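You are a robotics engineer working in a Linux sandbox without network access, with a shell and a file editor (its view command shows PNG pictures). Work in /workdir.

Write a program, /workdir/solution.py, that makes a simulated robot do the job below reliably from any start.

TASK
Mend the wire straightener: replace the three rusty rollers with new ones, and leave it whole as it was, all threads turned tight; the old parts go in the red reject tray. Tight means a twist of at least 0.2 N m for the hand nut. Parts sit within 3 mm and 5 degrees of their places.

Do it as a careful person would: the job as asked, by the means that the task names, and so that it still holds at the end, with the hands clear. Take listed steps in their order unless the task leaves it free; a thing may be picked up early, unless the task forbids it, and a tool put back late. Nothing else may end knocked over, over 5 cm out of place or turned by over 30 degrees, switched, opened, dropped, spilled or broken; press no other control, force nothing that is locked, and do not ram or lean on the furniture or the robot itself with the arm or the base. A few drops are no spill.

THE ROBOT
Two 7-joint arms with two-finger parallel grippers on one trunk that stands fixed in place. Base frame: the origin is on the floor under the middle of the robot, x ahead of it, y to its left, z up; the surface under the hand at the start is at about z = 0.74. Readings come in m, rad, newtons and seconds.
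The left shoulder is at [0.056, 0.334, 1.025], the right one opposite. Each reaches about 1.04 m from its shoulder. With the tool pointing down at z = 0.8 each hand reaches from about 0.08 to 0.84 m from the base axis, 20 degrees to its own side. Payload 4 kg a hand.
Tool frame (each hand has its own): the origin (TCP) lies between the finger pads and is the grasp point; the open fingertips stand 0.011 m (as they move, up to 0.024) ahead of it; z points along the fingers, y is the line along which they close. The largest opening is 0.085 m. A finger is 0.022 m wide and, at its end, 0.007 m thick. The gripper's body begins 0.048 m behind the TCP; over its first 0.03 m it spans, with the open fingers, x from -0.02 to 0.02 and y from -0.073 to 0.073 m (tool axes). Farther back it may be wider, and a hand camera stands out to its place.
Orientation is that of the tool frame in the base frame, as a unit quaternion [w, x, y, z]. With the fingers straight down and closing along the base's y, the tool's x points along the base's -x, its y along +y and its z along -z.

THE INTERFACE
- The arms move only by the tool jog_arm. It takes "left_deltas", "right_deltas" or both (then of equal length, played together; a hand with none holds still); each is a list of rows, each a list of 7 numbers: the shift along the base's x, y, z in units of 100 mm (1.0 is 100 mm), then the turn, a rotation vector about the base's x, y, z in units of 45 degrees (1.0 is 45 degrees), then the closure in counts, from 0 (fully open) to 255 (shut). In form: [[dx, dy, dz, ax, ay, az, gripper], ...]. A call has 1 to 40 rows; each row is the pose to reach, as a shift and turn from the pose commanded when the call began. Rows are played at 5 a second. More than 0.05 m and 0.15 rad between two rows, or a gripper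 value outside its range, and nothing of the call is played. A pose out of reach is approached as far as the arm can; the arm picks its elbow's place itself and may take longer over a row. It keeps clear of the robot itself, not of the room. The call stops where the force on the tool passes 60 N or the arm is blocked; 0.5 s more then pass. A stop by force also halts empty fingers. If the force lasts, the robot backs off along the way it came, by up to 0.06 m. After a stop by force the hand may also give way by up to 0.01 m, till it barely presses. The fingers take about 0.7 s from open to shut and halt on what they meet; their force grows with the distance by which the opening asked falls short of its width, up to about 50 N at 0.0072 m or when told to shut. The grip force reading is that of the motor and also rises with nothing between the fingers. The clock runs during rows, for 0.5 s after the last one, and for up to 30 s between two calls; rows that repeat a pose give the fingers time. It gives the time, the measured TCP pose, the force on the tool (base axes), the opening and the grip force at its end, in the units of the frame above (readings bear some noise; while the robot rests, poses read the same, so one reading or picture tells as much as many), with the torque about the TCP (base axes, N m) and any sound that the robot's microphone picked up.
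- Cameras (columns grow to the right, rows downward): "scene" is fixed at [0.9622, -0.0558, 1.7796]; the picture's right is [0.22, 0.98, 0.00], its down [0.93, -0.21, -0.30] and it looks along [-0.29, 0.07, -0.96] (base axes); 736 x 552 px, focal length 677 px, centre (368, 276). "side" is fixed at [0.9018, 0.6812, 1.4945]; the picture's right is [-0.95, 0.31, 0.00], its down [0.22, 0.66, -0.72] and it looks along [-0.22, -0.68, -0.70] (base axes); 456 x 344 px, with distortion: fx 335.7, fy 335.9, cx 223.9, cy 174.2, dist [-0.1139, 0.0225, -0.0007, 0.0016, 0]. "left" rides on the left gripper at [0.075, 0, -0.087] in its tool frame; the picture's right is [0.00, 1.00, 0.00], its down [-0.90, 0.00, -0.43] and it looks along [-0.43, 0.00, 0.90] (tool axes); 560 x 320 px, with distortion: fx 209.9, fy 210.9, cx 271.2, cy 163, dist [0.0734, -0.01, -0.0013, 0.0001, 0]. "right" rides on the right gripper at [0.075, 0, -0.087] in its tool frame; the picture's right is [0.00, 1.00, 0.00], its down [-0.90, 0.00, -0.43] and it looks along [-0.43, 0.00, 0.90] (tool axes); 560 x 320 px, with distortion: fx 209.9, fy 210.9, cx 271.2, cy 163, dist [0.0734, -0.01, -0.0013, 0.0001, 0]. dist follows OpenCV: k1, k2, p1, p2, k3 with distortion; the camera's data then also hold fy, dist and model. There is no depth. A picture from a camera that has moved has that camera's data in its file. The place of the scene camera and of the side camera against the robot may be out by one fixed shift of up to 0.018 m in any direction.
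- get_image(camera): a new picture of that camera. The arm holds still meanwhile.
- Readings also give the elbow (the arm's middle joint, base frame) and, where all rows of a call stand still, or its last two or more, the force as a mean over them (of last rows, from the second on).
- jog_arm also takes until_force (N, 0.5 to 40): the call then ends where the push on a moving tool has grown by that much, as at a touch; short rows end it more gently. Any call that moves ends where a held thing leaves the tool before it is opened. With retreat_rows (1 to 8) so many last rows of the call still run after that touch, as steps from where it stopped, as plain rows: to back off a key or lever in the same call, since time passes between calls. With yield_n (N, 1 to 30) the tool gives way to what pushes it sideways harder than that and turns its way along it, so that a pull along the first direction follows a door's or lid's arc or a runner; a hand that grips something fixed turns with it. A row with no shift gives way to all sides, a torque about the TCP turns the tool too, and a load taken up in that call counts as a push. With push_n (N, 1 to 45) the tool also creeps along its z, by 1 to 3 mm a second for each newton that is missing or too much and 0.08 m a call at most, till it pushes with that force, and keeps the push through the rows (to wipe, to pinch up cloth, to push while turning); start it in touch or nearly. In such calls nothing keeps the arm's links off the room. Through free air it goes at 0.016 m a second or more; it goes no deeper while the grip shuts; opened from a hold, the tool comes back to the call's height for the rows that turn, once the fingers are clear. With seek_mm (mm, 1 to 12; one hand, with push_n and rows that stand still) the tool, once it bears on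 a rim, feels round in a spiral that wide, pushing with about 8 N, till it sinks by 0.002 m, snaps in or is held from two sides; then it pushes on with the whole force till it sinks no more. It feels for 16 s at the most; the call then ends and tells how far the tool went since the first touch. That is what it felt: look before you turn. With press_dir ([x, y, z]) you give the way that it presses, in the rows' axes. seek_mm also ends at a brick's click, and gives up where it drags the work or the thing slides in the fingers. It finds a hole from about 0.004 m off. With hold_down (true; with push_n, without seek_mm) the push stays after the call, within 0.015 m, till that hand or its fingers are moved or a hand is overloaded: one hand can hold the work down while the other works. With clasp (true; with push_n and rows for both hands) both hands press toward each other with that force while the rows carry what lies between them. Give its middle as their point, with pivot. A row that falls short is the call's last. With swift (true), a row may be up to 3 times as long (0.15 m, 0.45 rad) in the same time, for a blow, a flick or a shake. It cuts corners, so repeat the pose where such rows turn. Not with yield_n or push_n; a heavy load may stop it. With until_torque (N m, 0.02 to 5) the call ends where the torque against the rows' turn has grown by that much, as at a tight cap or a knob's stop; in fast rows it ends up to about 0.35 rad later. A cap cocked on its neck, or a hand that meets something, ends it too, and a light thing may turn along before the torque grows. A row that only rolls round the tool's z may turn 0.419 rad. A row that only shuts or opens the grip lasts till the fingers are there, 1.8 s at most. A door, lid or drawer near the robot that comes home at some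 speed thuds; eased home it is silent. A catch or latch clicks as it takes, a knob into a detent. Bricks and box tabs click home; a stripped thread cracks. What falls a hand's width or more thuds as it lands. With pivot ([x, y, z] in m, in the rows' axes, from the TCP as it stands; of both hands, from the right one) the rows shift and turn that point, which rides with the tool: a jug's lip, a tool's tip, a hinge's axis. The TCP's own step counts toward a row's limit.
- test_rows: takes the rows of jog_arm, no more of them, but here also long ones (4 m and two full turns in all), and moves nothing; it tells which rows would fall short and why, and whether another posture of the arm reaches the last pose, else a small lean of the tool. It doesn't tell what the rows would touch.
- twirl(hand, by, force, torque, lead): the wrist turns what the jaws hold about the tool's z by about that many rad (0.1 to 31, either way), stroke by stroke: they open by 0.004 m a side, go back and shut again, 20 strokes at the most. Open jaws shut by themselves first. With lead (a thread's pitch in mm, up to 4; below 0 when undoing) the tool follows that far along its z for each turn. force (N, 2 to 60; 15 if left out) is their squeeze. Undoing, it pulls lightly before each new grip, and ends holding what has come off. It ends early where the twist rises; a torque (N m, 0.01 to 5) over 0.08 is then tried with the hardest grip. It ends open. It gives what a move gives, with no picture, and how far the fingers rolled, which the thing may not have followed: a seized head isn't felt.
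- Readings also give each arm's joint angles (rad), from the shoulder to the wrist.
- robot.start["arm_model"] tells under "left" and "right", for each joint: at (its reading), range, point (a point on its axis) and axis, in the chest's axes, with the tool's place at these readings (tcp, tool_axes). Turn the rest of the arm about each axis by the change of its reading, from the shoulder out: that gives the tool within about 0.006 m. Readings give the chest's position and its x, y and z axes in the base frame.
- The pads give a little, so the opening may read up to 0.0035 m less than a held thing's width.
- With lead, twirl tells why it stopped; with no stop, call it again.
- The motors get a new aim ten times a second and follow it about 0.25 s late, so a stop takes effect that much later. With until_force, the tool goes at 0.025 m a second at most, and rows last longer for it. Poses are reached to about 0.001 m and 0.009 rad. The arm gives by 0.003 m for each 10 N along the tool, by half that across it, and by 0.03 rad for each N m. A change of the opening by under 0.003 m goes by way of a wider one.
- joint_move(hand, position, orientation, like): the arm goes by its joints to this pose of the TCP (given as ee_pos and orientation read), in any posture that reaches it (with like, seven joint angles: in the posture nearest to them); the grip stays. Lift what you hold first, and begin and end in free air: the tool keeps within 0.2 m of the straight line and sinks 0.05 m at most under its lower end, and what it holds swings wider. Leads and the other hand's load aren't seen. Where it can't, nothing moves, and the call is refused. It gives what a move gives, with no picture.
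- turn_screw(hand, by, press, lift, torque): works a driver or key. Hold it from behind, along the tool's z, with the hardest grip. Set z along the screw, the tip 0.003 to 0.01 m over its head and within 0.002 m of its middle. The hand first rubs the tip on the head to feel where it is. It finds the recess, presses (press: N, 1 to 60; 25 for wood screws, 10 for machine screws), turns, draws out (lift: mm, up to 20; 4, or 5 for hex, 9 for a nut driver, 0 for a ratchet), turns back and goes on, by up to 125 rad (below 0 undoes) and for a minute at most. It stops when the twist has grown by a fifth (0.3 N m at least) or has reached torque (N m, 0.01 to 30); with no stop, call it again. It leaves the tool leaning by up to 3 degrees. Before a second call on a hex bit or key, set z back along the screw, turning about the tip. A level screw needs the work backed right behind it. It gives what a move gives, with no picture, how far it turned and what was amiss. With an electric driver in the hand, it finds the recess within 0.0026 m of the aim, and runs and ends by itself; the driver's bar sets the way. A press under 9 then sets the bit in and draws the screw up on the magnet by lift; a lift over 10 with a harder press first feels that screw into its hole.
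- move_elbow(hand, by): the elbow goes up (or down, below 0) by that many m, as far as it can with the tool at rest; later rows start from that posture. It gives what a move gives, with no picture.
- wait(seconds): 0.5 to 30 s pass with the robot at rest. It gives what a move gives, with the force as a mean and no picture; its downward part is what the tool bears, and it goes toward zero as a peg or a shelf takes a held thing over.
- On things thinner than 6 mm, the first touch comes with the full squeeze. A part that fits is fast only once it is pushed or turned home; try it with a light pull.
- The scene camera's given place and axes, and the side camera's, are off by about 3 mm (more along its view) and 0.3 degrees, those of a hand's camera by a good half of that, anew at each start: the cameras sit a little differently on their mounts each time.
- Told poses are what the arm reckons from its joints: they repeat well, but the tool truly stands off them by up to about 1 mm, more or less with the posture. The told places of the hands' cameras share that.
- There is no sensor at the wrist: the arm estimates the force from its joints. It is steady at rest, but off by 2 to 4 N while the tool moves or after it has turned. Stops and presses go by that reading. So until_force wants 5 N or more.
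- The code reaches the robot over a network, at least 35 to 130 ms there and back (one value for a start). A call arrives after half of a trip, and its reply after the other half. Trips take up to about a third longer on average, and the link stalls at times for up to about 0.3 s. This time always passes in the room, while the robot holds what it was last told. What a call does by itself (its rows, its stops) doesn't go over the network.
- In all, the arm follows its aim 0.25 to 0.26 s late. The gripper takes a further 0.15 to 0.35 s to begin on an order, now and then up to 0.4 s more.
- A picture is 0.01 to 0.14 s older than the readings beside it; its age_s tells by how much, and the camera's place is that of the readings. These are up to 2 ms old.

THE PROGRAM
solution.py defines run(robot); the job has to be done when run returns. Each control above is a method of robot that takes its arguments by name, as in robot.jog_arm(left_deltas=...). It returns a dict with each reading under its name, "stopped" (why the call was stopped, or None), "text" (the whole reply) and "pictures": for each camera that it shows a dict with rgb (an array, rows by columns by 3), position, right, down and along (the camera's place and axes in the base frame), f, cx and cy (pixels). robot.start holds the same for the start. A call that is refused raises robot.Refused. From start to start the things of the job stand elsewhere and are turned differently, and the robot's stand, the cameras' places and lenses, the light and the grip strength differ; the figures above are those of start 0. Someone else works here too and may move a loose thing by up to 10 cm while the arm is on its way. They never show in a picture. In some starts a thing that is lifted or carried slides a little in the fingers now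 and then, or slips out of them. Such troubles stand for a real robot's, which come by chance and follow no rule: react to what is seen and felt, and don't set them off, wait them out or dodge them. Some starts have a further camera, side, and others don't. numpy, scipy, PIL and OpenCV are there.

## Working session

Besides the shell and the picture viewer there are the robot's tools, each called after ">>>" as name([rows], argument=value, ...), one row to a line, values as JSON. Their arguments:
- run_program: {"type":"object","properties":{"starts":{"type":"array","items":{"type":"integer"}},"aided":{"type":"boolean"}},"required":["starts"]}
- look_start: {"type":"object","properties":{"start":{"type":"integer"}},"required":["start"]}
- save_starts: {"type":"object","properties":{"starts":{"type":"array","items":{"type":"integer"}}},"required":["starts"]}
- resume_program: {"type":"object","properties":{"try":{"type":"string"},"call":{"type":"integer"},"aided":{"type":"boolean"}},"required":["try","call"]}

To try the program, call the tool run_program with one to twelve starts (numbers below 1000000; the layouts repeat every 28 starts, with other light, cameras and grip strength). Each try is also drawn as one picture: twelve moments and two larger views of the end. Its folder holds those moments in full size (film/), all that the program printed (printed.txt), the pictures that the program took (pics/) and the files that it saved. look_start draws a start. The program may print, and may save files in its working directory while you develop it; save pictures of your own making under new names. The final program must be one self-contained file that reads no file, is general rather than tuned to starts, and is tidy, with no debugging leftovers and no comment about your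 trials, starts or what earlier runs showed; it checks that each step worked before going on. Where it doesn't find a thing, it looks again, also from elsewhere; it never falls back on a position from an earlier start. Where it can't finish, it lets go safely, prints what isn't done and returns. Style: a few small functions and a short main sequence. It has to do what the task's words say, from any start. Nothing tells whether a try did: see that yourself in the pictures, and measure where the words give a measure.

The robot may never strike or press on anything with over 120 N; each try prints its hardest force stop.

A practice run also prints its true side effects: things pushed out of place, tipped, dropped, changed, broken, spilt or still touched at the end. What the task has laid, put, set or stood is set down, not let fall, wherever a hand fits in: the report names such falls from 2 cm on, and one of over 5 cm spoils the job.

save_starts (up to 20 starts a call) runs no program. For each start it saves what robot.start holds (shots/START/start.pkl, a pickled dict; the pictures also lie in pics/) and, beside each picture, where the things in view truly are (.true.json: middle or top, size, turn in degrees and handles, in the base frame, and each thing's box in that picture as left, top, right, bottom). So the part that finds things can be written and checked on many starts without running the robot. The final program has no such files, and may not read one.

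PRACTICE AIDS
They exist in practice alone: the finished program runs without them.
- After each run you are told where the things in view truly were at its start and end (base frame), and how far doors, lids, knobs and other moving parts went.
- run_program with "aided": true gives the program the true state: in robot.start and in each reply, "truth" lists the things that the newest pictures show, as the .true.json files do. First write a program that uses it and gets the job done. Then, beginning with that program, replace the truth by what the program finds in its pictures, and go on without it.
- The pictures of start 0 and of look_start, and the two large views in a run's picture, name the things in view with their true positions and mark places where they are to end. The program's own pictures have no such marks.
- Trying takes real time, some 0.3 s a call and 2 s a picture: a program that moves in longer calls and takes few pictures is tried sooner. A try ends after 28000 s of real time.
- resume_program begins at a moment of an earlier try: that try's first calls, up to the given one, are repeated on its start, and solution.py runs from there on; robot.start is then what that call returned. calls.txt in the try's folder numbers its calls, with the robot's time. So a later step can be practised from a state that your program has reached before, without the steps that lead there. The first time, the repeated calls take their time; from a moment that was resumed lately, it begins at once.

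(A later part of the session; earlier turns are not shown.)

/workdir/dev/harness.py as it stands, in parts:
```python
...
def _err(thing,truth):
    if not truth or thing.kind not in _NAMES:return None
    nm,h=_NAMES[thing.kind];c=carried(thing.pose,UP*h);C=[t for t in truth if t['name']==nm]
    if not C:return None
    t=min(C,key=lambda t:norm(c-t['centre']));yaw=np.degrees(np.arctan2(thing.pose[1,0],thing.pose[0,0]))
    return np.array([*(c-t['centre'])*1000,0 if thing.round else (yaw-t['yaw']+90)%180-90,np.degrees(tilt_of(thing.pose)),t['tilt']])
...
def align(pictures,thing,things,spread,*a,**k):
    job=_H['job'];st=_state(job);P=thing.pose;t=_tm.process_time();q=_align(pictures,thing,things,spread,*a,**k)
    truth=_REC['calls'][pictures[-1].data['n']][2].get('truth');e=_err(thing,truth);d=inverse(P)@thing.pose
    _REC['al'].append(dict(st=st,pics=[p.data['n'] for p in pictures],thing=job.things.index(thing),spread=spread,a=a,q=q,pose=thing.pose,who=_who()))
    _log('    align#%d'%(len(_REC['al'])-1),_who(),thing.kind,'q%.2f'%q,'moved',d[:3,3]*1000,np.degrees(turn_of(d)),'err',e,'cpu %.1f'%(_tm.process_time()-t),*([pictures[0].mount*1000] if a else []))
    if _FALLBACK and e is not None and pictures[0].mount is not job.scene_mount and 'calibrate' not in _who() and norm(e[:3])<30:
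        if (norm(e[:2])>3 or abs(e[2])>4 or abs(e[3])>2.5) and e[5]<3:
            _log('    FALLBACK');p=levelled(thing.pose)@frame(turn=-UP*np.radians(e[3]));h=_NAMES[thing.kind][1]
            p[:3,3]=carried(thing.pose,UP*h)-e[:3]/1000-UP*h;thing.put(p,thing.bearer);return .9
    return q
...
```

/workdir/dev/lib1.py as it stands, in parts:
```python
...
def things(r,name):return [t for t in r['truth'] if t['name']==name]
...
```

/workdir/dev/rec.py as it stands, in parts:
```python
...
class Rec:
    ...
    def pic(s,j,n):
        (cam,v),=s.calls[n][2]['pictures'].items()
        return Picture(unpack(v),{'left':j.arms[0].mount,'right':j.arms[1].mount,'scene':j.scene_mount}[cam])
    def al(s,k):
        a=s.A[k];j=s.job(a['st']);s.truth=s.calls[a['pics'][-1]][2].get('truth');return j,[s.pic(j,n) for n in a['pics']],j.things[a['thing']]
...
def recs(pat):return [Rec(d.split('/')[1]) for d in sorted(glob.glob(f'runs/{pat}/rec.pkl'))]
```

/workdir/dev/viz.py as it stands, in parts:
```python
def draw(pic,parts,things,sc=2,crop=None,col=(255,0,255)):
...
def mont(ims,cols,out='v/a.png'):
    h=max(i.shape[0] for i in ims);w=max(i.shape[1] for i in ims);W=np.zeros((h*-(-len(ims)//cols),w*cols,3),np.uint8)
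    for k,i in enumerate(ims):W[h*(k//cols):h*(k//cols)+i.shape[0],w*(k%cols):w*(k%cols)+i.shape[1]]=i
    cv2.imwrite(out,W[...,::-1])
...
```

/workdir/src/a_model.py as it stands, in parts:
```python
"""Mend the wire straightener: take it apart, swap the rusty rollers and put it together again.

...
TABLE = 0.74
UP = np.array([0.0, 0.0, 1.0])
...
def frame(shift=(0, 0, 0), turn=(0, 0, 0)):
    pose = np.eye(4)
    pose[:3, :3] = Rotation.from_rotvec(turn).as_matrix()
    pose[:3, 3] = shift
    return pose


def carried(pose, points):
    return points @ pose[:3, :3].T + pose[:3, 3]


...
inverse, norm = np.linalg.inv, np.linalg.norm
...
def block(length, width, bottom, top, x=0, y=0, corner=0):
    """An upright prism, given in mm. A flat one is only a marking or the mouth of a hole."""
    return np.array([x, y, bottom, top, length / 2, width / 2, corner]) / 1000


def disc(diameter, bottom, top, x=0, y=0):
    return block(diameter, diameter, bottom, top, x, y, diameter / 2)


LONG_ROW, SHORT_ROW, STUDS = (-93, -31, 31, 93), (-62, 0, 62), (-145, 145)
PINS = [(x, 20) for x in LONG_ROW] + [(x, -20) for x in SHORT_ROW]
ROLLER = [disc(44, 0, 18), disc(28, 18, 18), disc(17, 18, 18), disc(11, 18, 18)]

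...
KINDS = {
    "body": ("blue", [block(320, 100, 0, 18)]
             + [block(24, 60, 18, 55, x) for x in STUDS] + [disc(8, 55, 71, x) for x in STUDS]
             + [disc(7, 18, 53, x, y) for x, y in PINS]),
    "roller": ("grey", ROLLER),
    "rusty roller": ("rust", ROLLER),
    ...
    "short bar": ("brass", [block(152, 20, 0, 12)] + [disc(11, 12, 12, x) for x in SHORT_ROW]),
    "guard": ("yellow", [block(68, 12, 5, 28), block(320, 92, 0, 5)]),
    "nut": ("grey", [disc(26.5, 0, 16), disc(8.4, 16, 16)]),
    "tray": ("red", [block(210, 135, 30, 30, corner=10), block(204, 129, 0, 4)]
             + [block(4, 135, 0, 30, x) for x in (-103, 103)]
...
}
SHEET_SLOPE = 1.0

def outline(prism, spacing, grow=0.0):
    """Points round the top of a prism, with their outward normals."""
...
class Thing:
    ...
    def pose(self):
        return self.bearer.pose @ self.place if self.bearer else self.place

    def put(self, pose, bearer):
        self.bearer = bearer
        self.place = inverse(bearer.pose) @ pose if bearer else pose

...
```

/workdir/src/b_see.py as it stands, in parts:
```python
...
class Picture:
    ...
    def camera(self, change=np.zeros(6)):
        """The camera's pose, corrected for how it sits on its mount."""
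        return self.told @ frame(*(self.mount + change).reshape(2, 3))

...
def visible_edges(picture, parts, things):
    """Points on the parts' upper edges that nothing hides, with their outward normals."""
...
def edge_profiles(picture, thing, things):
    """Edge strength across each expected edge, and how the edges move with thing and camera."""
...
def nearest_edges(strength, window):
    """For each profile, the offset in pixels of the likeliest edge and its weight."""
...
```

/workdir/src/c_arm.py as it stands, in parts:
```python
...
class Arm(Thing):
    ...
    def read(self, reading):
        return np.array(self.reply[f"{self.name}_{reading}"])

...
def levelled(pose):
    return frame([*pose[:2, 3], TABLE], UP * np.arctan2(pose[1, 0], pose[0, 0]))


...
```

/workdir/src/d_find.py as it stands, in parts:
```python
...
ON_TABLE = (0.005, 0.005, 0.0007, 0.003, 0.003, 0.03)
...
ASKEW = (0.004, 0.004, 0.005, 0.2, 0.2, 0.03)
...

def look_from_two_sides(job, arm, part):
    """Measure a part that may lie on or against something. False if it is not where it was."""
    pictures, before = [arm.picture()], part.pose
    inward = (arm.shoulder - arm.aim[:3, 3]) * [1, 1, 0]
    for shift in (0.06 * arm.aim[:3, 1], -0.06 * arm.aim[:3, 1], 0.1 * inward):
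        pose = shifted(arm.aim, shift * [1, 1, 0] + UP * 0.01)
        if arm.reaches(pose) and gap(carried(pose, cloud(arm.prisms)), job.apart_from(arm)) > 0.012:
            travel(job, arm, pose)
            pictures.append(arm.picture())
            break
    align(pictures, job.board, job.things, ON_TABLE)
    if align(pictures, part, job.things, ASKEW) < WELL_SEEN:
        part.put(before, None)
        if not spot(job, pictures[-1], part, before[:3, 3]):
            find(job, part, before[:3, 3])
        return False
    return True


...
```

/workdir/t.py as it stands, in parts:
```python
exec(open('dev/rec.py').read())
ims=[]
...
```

View /workdir/v/a.png

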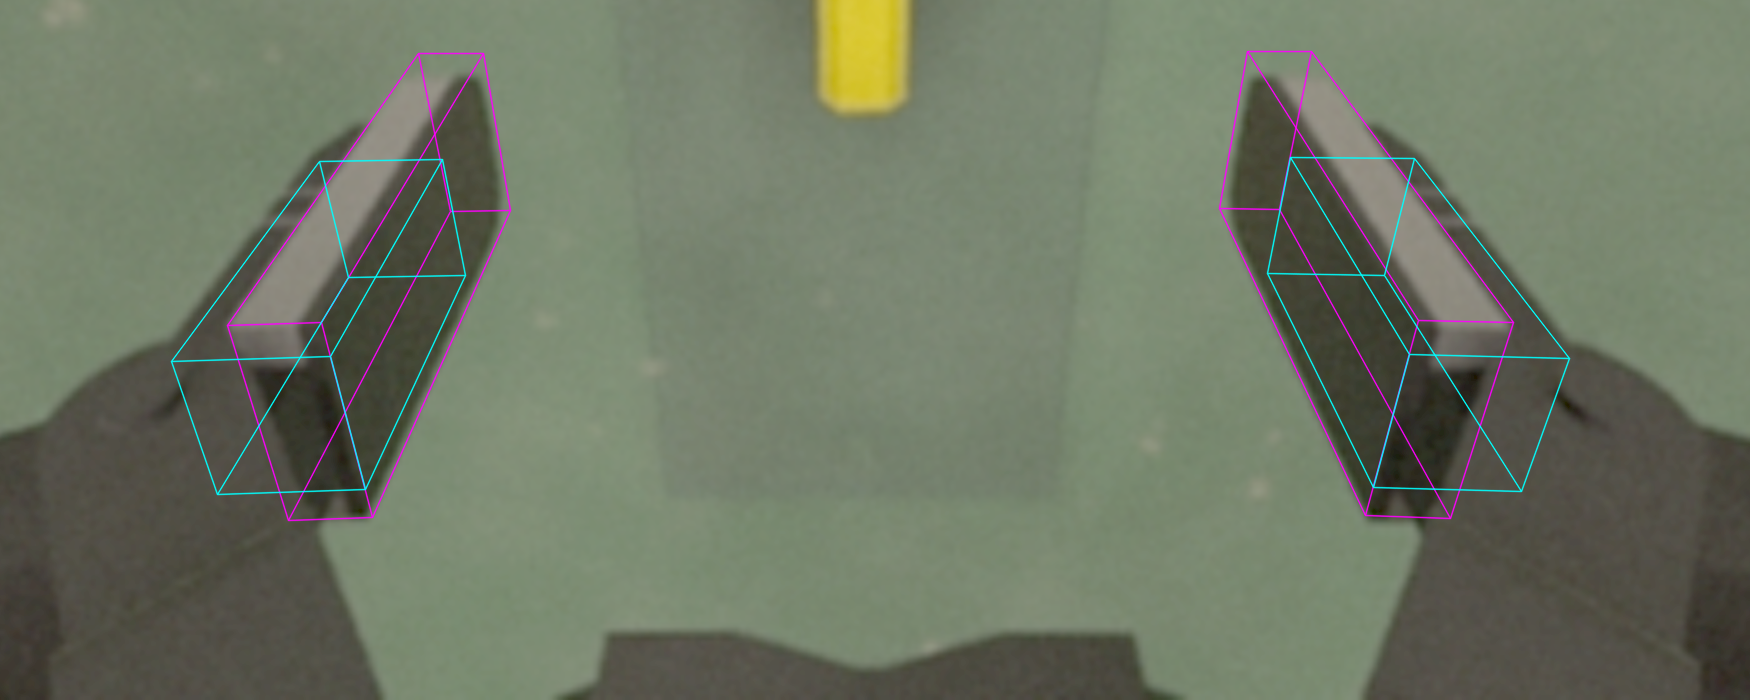

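```bash
cd /workdir; cat > dev/bundle.py <<'EOF'
# joint fit of prism dims, mounts, poses on recorded runs
exec(open('dev/rec.py').read())
import scipy.sparse as sp, scipy.sparse.linalg as sl
RS=recs(sys.argv[1]);obs=[]
def grp(kind,i):
    k=kind.replace('rusty ','')
    if k=='body':return 'plate' if i==0 else 'post' if i<3 else 'stud' if i<5 else 'pin' if i<12 else 'collar'
    if 'bar' in k:return k if i==0 else 'barhole'
    if k=='board':return k if i==0 else 'peg'
    return k+str(i)
for R in RS:
    M={}
    for k,a in enumerate(R.A):
        w=a['who'].split('<')[0]
        if not(w=='look' or (w=='calibrate' and a['a']) or (w=='look_from_two_sides' and R.kind(k)=='board')) or a['q']<.38:continue
        j,ps,t=R.al(k);P=a['pose'];t.put(levelled(P),None)
        if t.kind!='tray' and abs(P[2,3]-TABLE)>.003:continue
        for p,n in zip(ps,a['pics']):
            cam,=R.calls[n][2]['pictures'];p.mount=M.setdefault(cam,R.d['states']['end']['mounts'][cam=='right'].copy());p.tint=p.light=None
            obs.append(dict(R=R.name,cam=cam,p=p,t=t,j=j,k=len(obs),e=np.zeros(6),key=(R.name,'body') if t.kind=='body' else (R.name,k)))
for o in obs:o['t'].put([x for x in obs if x['key']==o['key']][0]['t'].pose,None)
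print(len(obs));tot={}
for it,win in enumerate((3,2,1.5,1,.8,.8)):
    idx={};rows=[];cols=[];vals=[];rhs=[];nr=0;Q={}
    def col(key):return idx.setdefault(key,len(idx))
    def add(J,keys,r):
        global nr
        for c,k in enumerate(keys):rows.append(np.arange(len(r))+nr);cols.append(np.full(len(r),col(k)));vals.append(J[:,c])
        rhs.append(r);nr+=len(r)
    for o in obs:
        p,t,j=o['p'],o['t'],o['j'];parts=[t]+[x for x in j.things if x.bearer is t and t.kind=='body'];things=[x for x in j.things if x.bearer is not t or t.kind=='body']
        S,Mo=edge_profiles(p,t,things);P,N=visible_edges(p,parts,things);off,w=nearest_edges(S,win)
        sp_=2.5*norm(p.camera()[:3,3]-t.pose[:3,3])/p.data['f'];tag={}
        for x in parts:
            for i,q in enumerate(x.prisms):
                for v in carried(x.pose,outline(q,sp_*(1 if q[6] else 2))[0]):tag[v.tobytes()]=grp(x.kind,i)
        G=np.array([tag[v.tobytes()] for v in P]);n=N@t.pose[:3,:3];g=(Mo[:,:3]*n).sum(1);J=[Mo[:,[0,1,5]],Mo[:,6:],Mo[:,6:]]
        keys=[('p',o['key'],i) for i in range(3)]+[('m',o['R'],o['cam'],i) for i in range(6)]+[('e',o['k'],i) for i in range(6)]
        for name in set(G):
            m=G==name;Q.setdefault(name,[]).extend(w[m]);rnd=name in('stud','pin','barhole','peg','collar') or name[:3] in('rol','nut')
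            for ax,v in ((('r',g),) if rnd else (('x',g*abs(n[:,0])),('y',g*abs(n[:,1]))))+(('z',Mo[:,2]),):J.append((v*m)[:,None]);keys.append(('d',name,ax))
        sw=np.sqrt(w);add(np.hstack(J)*sw[:,None],keys,off*sw)
        s=np.array([.0004]*3+[.001]*3)/3;add(np.diag(1/s),[('e',o['k'],i) for i in range(6)],-o['e']/s)
    for k in list(idx):
        if k[0]=='d':add(np.array([[1/.001]]),[k],np.array([-tot.get(k,0)/.001]))
        elif k[0] in 'mp':add(np.array([[1/.01]]),[k],np.zeros(1))
    A=sp.csr_matrix((np.concatenate(vals),(np.concatenate(rows),np.concatenate(cols))));x=sl.spsolve((A.T@A).tocsc(),A.T@np.concatenate(rhs));X=lambda k:x[idx[k]] if k in idx else 0;done=set()
    for o in obs:
        d=[X(('p',o['key'],i)) for i in range(3)];o['t'].put(o['t'].pose@frame([d[0],d[1],0],UP*d[2]),None)
        e=np.array([X(('e',o['k'],i)) for i in range(6)]);o['e']+=e;o['p'].told=o['p'].told@frame(e[:3],e[3:])
        if (o['R'],o['cam']) not in done:done.add((o['R'],o['cam']));o['p'].mount+=[X(('m',o['R'],o['cam'],i)) for i in range(6)]
    for kind,(c,pr) in KINDS.items():
        if kind=='rusty roller':continue
        for i,q in enumerate(pr):
            g=grp(kind,i);q[3]+=X(('d',g,'z'));q[4:7]+=X(('d',g,'r'));q[4]+=X(('d',g,'x'));q[5]+=X(('d',g,'y'))
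            if abs(q[3]-q[2])<.0035:q[2]=q[3]
    for k in idx:
        if k[0]=='d':tot[k]=tot.get(k,0)+X(k)
seen=set()
for kind,(c,pr) in KINDS.items():
    for i,q in enumerate(pr):
        g=grp(kind,i)
        if g in Q and g not in seen:seen.add(g);print(g,'%.1f x %.1f top %.1f'%(2000*q[4],2000*q[5],1000*q[3]),'q %.2f n %d'%(np.mean(Q[g]),len(Q[g])))
print('per picture error',np.std([o['e'] for o in obs],0)*1000)
for k in sorted(done):print(k,[o for o in obs if (o['R'],o['cam'])==k][0]['p'].mount*1000,[R for R in RS if R.name==k[0]][0].d['states']['end']['mounts'][k[1]=='right']*1000)
EOF
sed -i 's/block(204, 129, 0, 4)/block(194, 119, 0, 4)/; s/block(68, 12, 5, 28)/block(70, 14, 5, 27, corner=2)/' src/a_model.py
sed -i 's/+ \[disc(7, 18, 53, x, y) for x, y in PINS\]),/+ [disc(7, 18, 53, *pin) for pin in PINS] + [disc(20, 18, 24, *pin) for pin in PINS]),/' src/a_model.py
time python3 dev/bundle.py '008_*'
```

```text
98
plate 320.6 x 100.2 top 18.9 q 0.76 n 6198
post 21.6 x 59.3 top 54.7 q 0.86 n 1622
stud 6.1 x 6.1 top 71.6 q 0.88 n 171
pin 6.5 x 6.5 top 53.6 q 0.89 n 3375
collar 22.3 x 22.3 top 24.6 q 0.92 n 428
roller0 43.3 x 43.3 top 18.0 q 0.81 n 15002
roller1 27.3 x 27.3 top 18.6 q 0.88 n 7252
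roller2 18.6 x 18.6 top 18.7 q 0.92 n 3287
roller3 12.3 x 12.3 top 18.8 q 0.85 n 2115
long bar 214.6 x 20.5 top 12.2 q 0.86 n 2780
barhole 10.6 x 10.6 top 12.4 q 0.90 n 3343
short bar 152.3 x 20.4 top 12.3 q 0.86 n 2310
guard0 70.0 x 14.4 top 26.2 q 0.82 n 1848
guard1 321.4 x 93.1 top 4.2 q 0.58 n 3061
nut0 26.5 x 26.5 top 16.1 q 0.83 n 813
nut1 8.0 x 8.0 top 16.1 q 0.78 n 274
tray0 209.1 x 130.3 top 29.8 q 0.84 n 811
tray1 197.6 x 123.8 top 1.7 q 0.62 n 468
tray2 5.5 x 135.0 top 28.6 q 0.36 n 55
tray3 2.8 x 134.3 top 31.2 q 0.63 n 209
tray4 210.1 x 3.0 top 26.4 q 0.90 n 326
tray5 211.0 x 2.7 top 28.0 q 0.90 n 279
board 229.5 x 70.1 top 10.5 q 0.87 n 182
peg 6.3 x 6.3 top 21.5 q 0.48 n 32
per picture error [0.23 0.24 0.14 0.32 0.3  0.23]
('008_start1', 'left') [-0.   -0.07  1.51  2.22  2.7   3.49] [-0.3   0.38  1.76  3.25  3.08  1.47]
('008_start1', 'right') [-1.46  2.26  4.45  2.14 -2.02  4.59] [-1.49  2.79  4.19  2.31  0.73  0.72]
('008_start27', 'left') [ 2.95 -0.93  2.73  2.42 -2.85 -0.23] [ 2.74 -0.39  2.62  3.64 -2.51 -1.69]
('008_start27', 'right') [-0.58  1.01 -1.27  5.36 -1.29  0.1 ] [-0.32  0.8  -0.97  3.84  0.66  0.41]
('008_start8', 'left') [-1.93 -2.71 -1.09  2.83  3.54 -0.28] [-1.36 -2.36 -1.63  2.81  1.7   1.12]
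('008_start8', 'right') [-1.11  0.99 -0.46  6.62 -1.4  -2.31] [-1.8   0.79 -1.13  4.86  2.12  1.37]
('008_start9', 'left') [-0.02  0.53  0.77  2.58 -2.62  9.62] [-0.56  0.07  1.34  2.45  1.05  0.57]
('008_start9', 'right') [-0.71 -2.35 -1.13 -2.63 -0.89  0.35] [-0.78 -2.06 -0.42  0.85 -2.36 -1.01]
real	1m21.713s
user	1m19.808s
sys	0m0.562s
```

```bash
cd /workdir; python3 - <<'EOF'
def sub(p,*pairs):
    s=open(p).read()
    for a,b in pairs:
        if isinstance(a,tuple):
            i=s.index(a[0]);k=s.index(a[1],i) if a[1] else len(s);s=s[:i]+b+s[k:]
        else:
            assert s.count(a)==1,(p,a,s.count(a));s=s.replace(a,b)
    open(p,'w').write(s)
import inspect
open('dev/sub.py','w').write('''def sub(p,*pairs):
    s=open(p).read()
    for a,b in pairs:
        if isinstance(a,tuple):
            i=s.index(a[0]);k=s.index(a[1],i) if a[1] else len(s);s=s[:i]+b+s[k:]
        else:
            assert s.count(a)==1,(p,a,s.count(a));s=s.replace(a,b)
    open(p,'w').write(s)
A,B,C,D,E=['/workdir/src/'+n+'.py' for n in ('a_model','b_see','c_arm','d_find','e_work')]
''')
sub('src/a_model.py',(('ROLLER = [','SHEET_SLOPE ='),'''ROLLER = [disc(43.4, 0, 18)] + [disc(ring, 18.6, 18.6) for ring in (27.3, 18.6, 12.3)]

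# kind: (colour of the first prism, prisms)
KINDS = {
    "body": ("blue", [block(320.5, 100, 0, 19)]
             + [block(22, 59.5, 19, 54.8, x) for x in STUDS] + [disc(6.2, 55, 71.5, x) for x in STUDS]
             + [disc(6.5, 19, 53.6, *pin) for pin in PINS] + [disc(22.3, 19, 24, *pin) for pin in PINS]),
    "roller": ("grey", ROLLER),
    "rusty roller": ("rust", ROLLER),
    "long bar": ("brass", [block(214.5, 20.4, 0, 12)] + [disc(10.6, 12.3, 12.3, x) for x in LONG_ROW]),
    "short bar": ("brass", [block(152.3, 20.4, 0, 12)] + [disc(10.6, 12.3, 12.3, x) for x in SHORT_ROW]),
    "guard": ("yellow", [block(70, 14.4, 5, 26.2, corner=2), block(321, 93, 0, 4.5)]),
    "nut": ("grey", [disc(26.5, 0, 16), disc(8, 16, 16)]),
    "tray": ("red", [block(210, 130, 30, 30, corner=10), block(196, 120, 0, 3)]
             + [block(3, 124, 0, 30, x) for x in (-103.5, 103.5)]
             + [block(204, 3, 0, 30, 0, y) for y in (-63.5, 63.5)]),
    "board": ("wood", [block(230, 70, 0, 10)] + [disc(6.3, 10, 22, x) for x in (-70, 0, 70)]),
    "sheet": ("white", [block(420, 300, -160, 0, y=150)]),
}
'''))
EOF
python3 dev/bundle.py '008_start[18]' | grep -E 'tray|peg|board'; cat > t.py <<'EOF'
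exec(open('dev/rec.py').read())
R=Rec('008_start1');j,p,t=R.al(36);print(align(p,t,j.things,ON_TABLE));b=t
t=j.things[19];print(align(p,t,j.things,ASKEW),_err(t,R.truth))
mont([draw(x,[b,t],j.things,sc=1.5) for x in p],2)
EOF
python3 t.py
```

```text
tray0 209.7 x 129.4 top 30.5 q 0.84 n 804
tray1 198.8 x 124.6 top 0.0 q 0.58 n 475
tray2 5.2 x 124.0 top 29.1 q 0.36 n 57
tray3 2.7 x 121.9 top 30.7 q 0.61 n 189
tray4 202.8 x 2.9 top 29.8 q 0.91 n 313
tray5 201.9 x 2.6 top 30.4 q 0.90 n 266
board 229.6 x 70.1 top 10.3 q 0.87 n 183
peg 5.6 x 5.6 top 21.5 q 0.45 n 32
0.7961916042338226
0.866640055123484 [ 0.26 -0.3   0.89  0.   10.42 15.  ]
```

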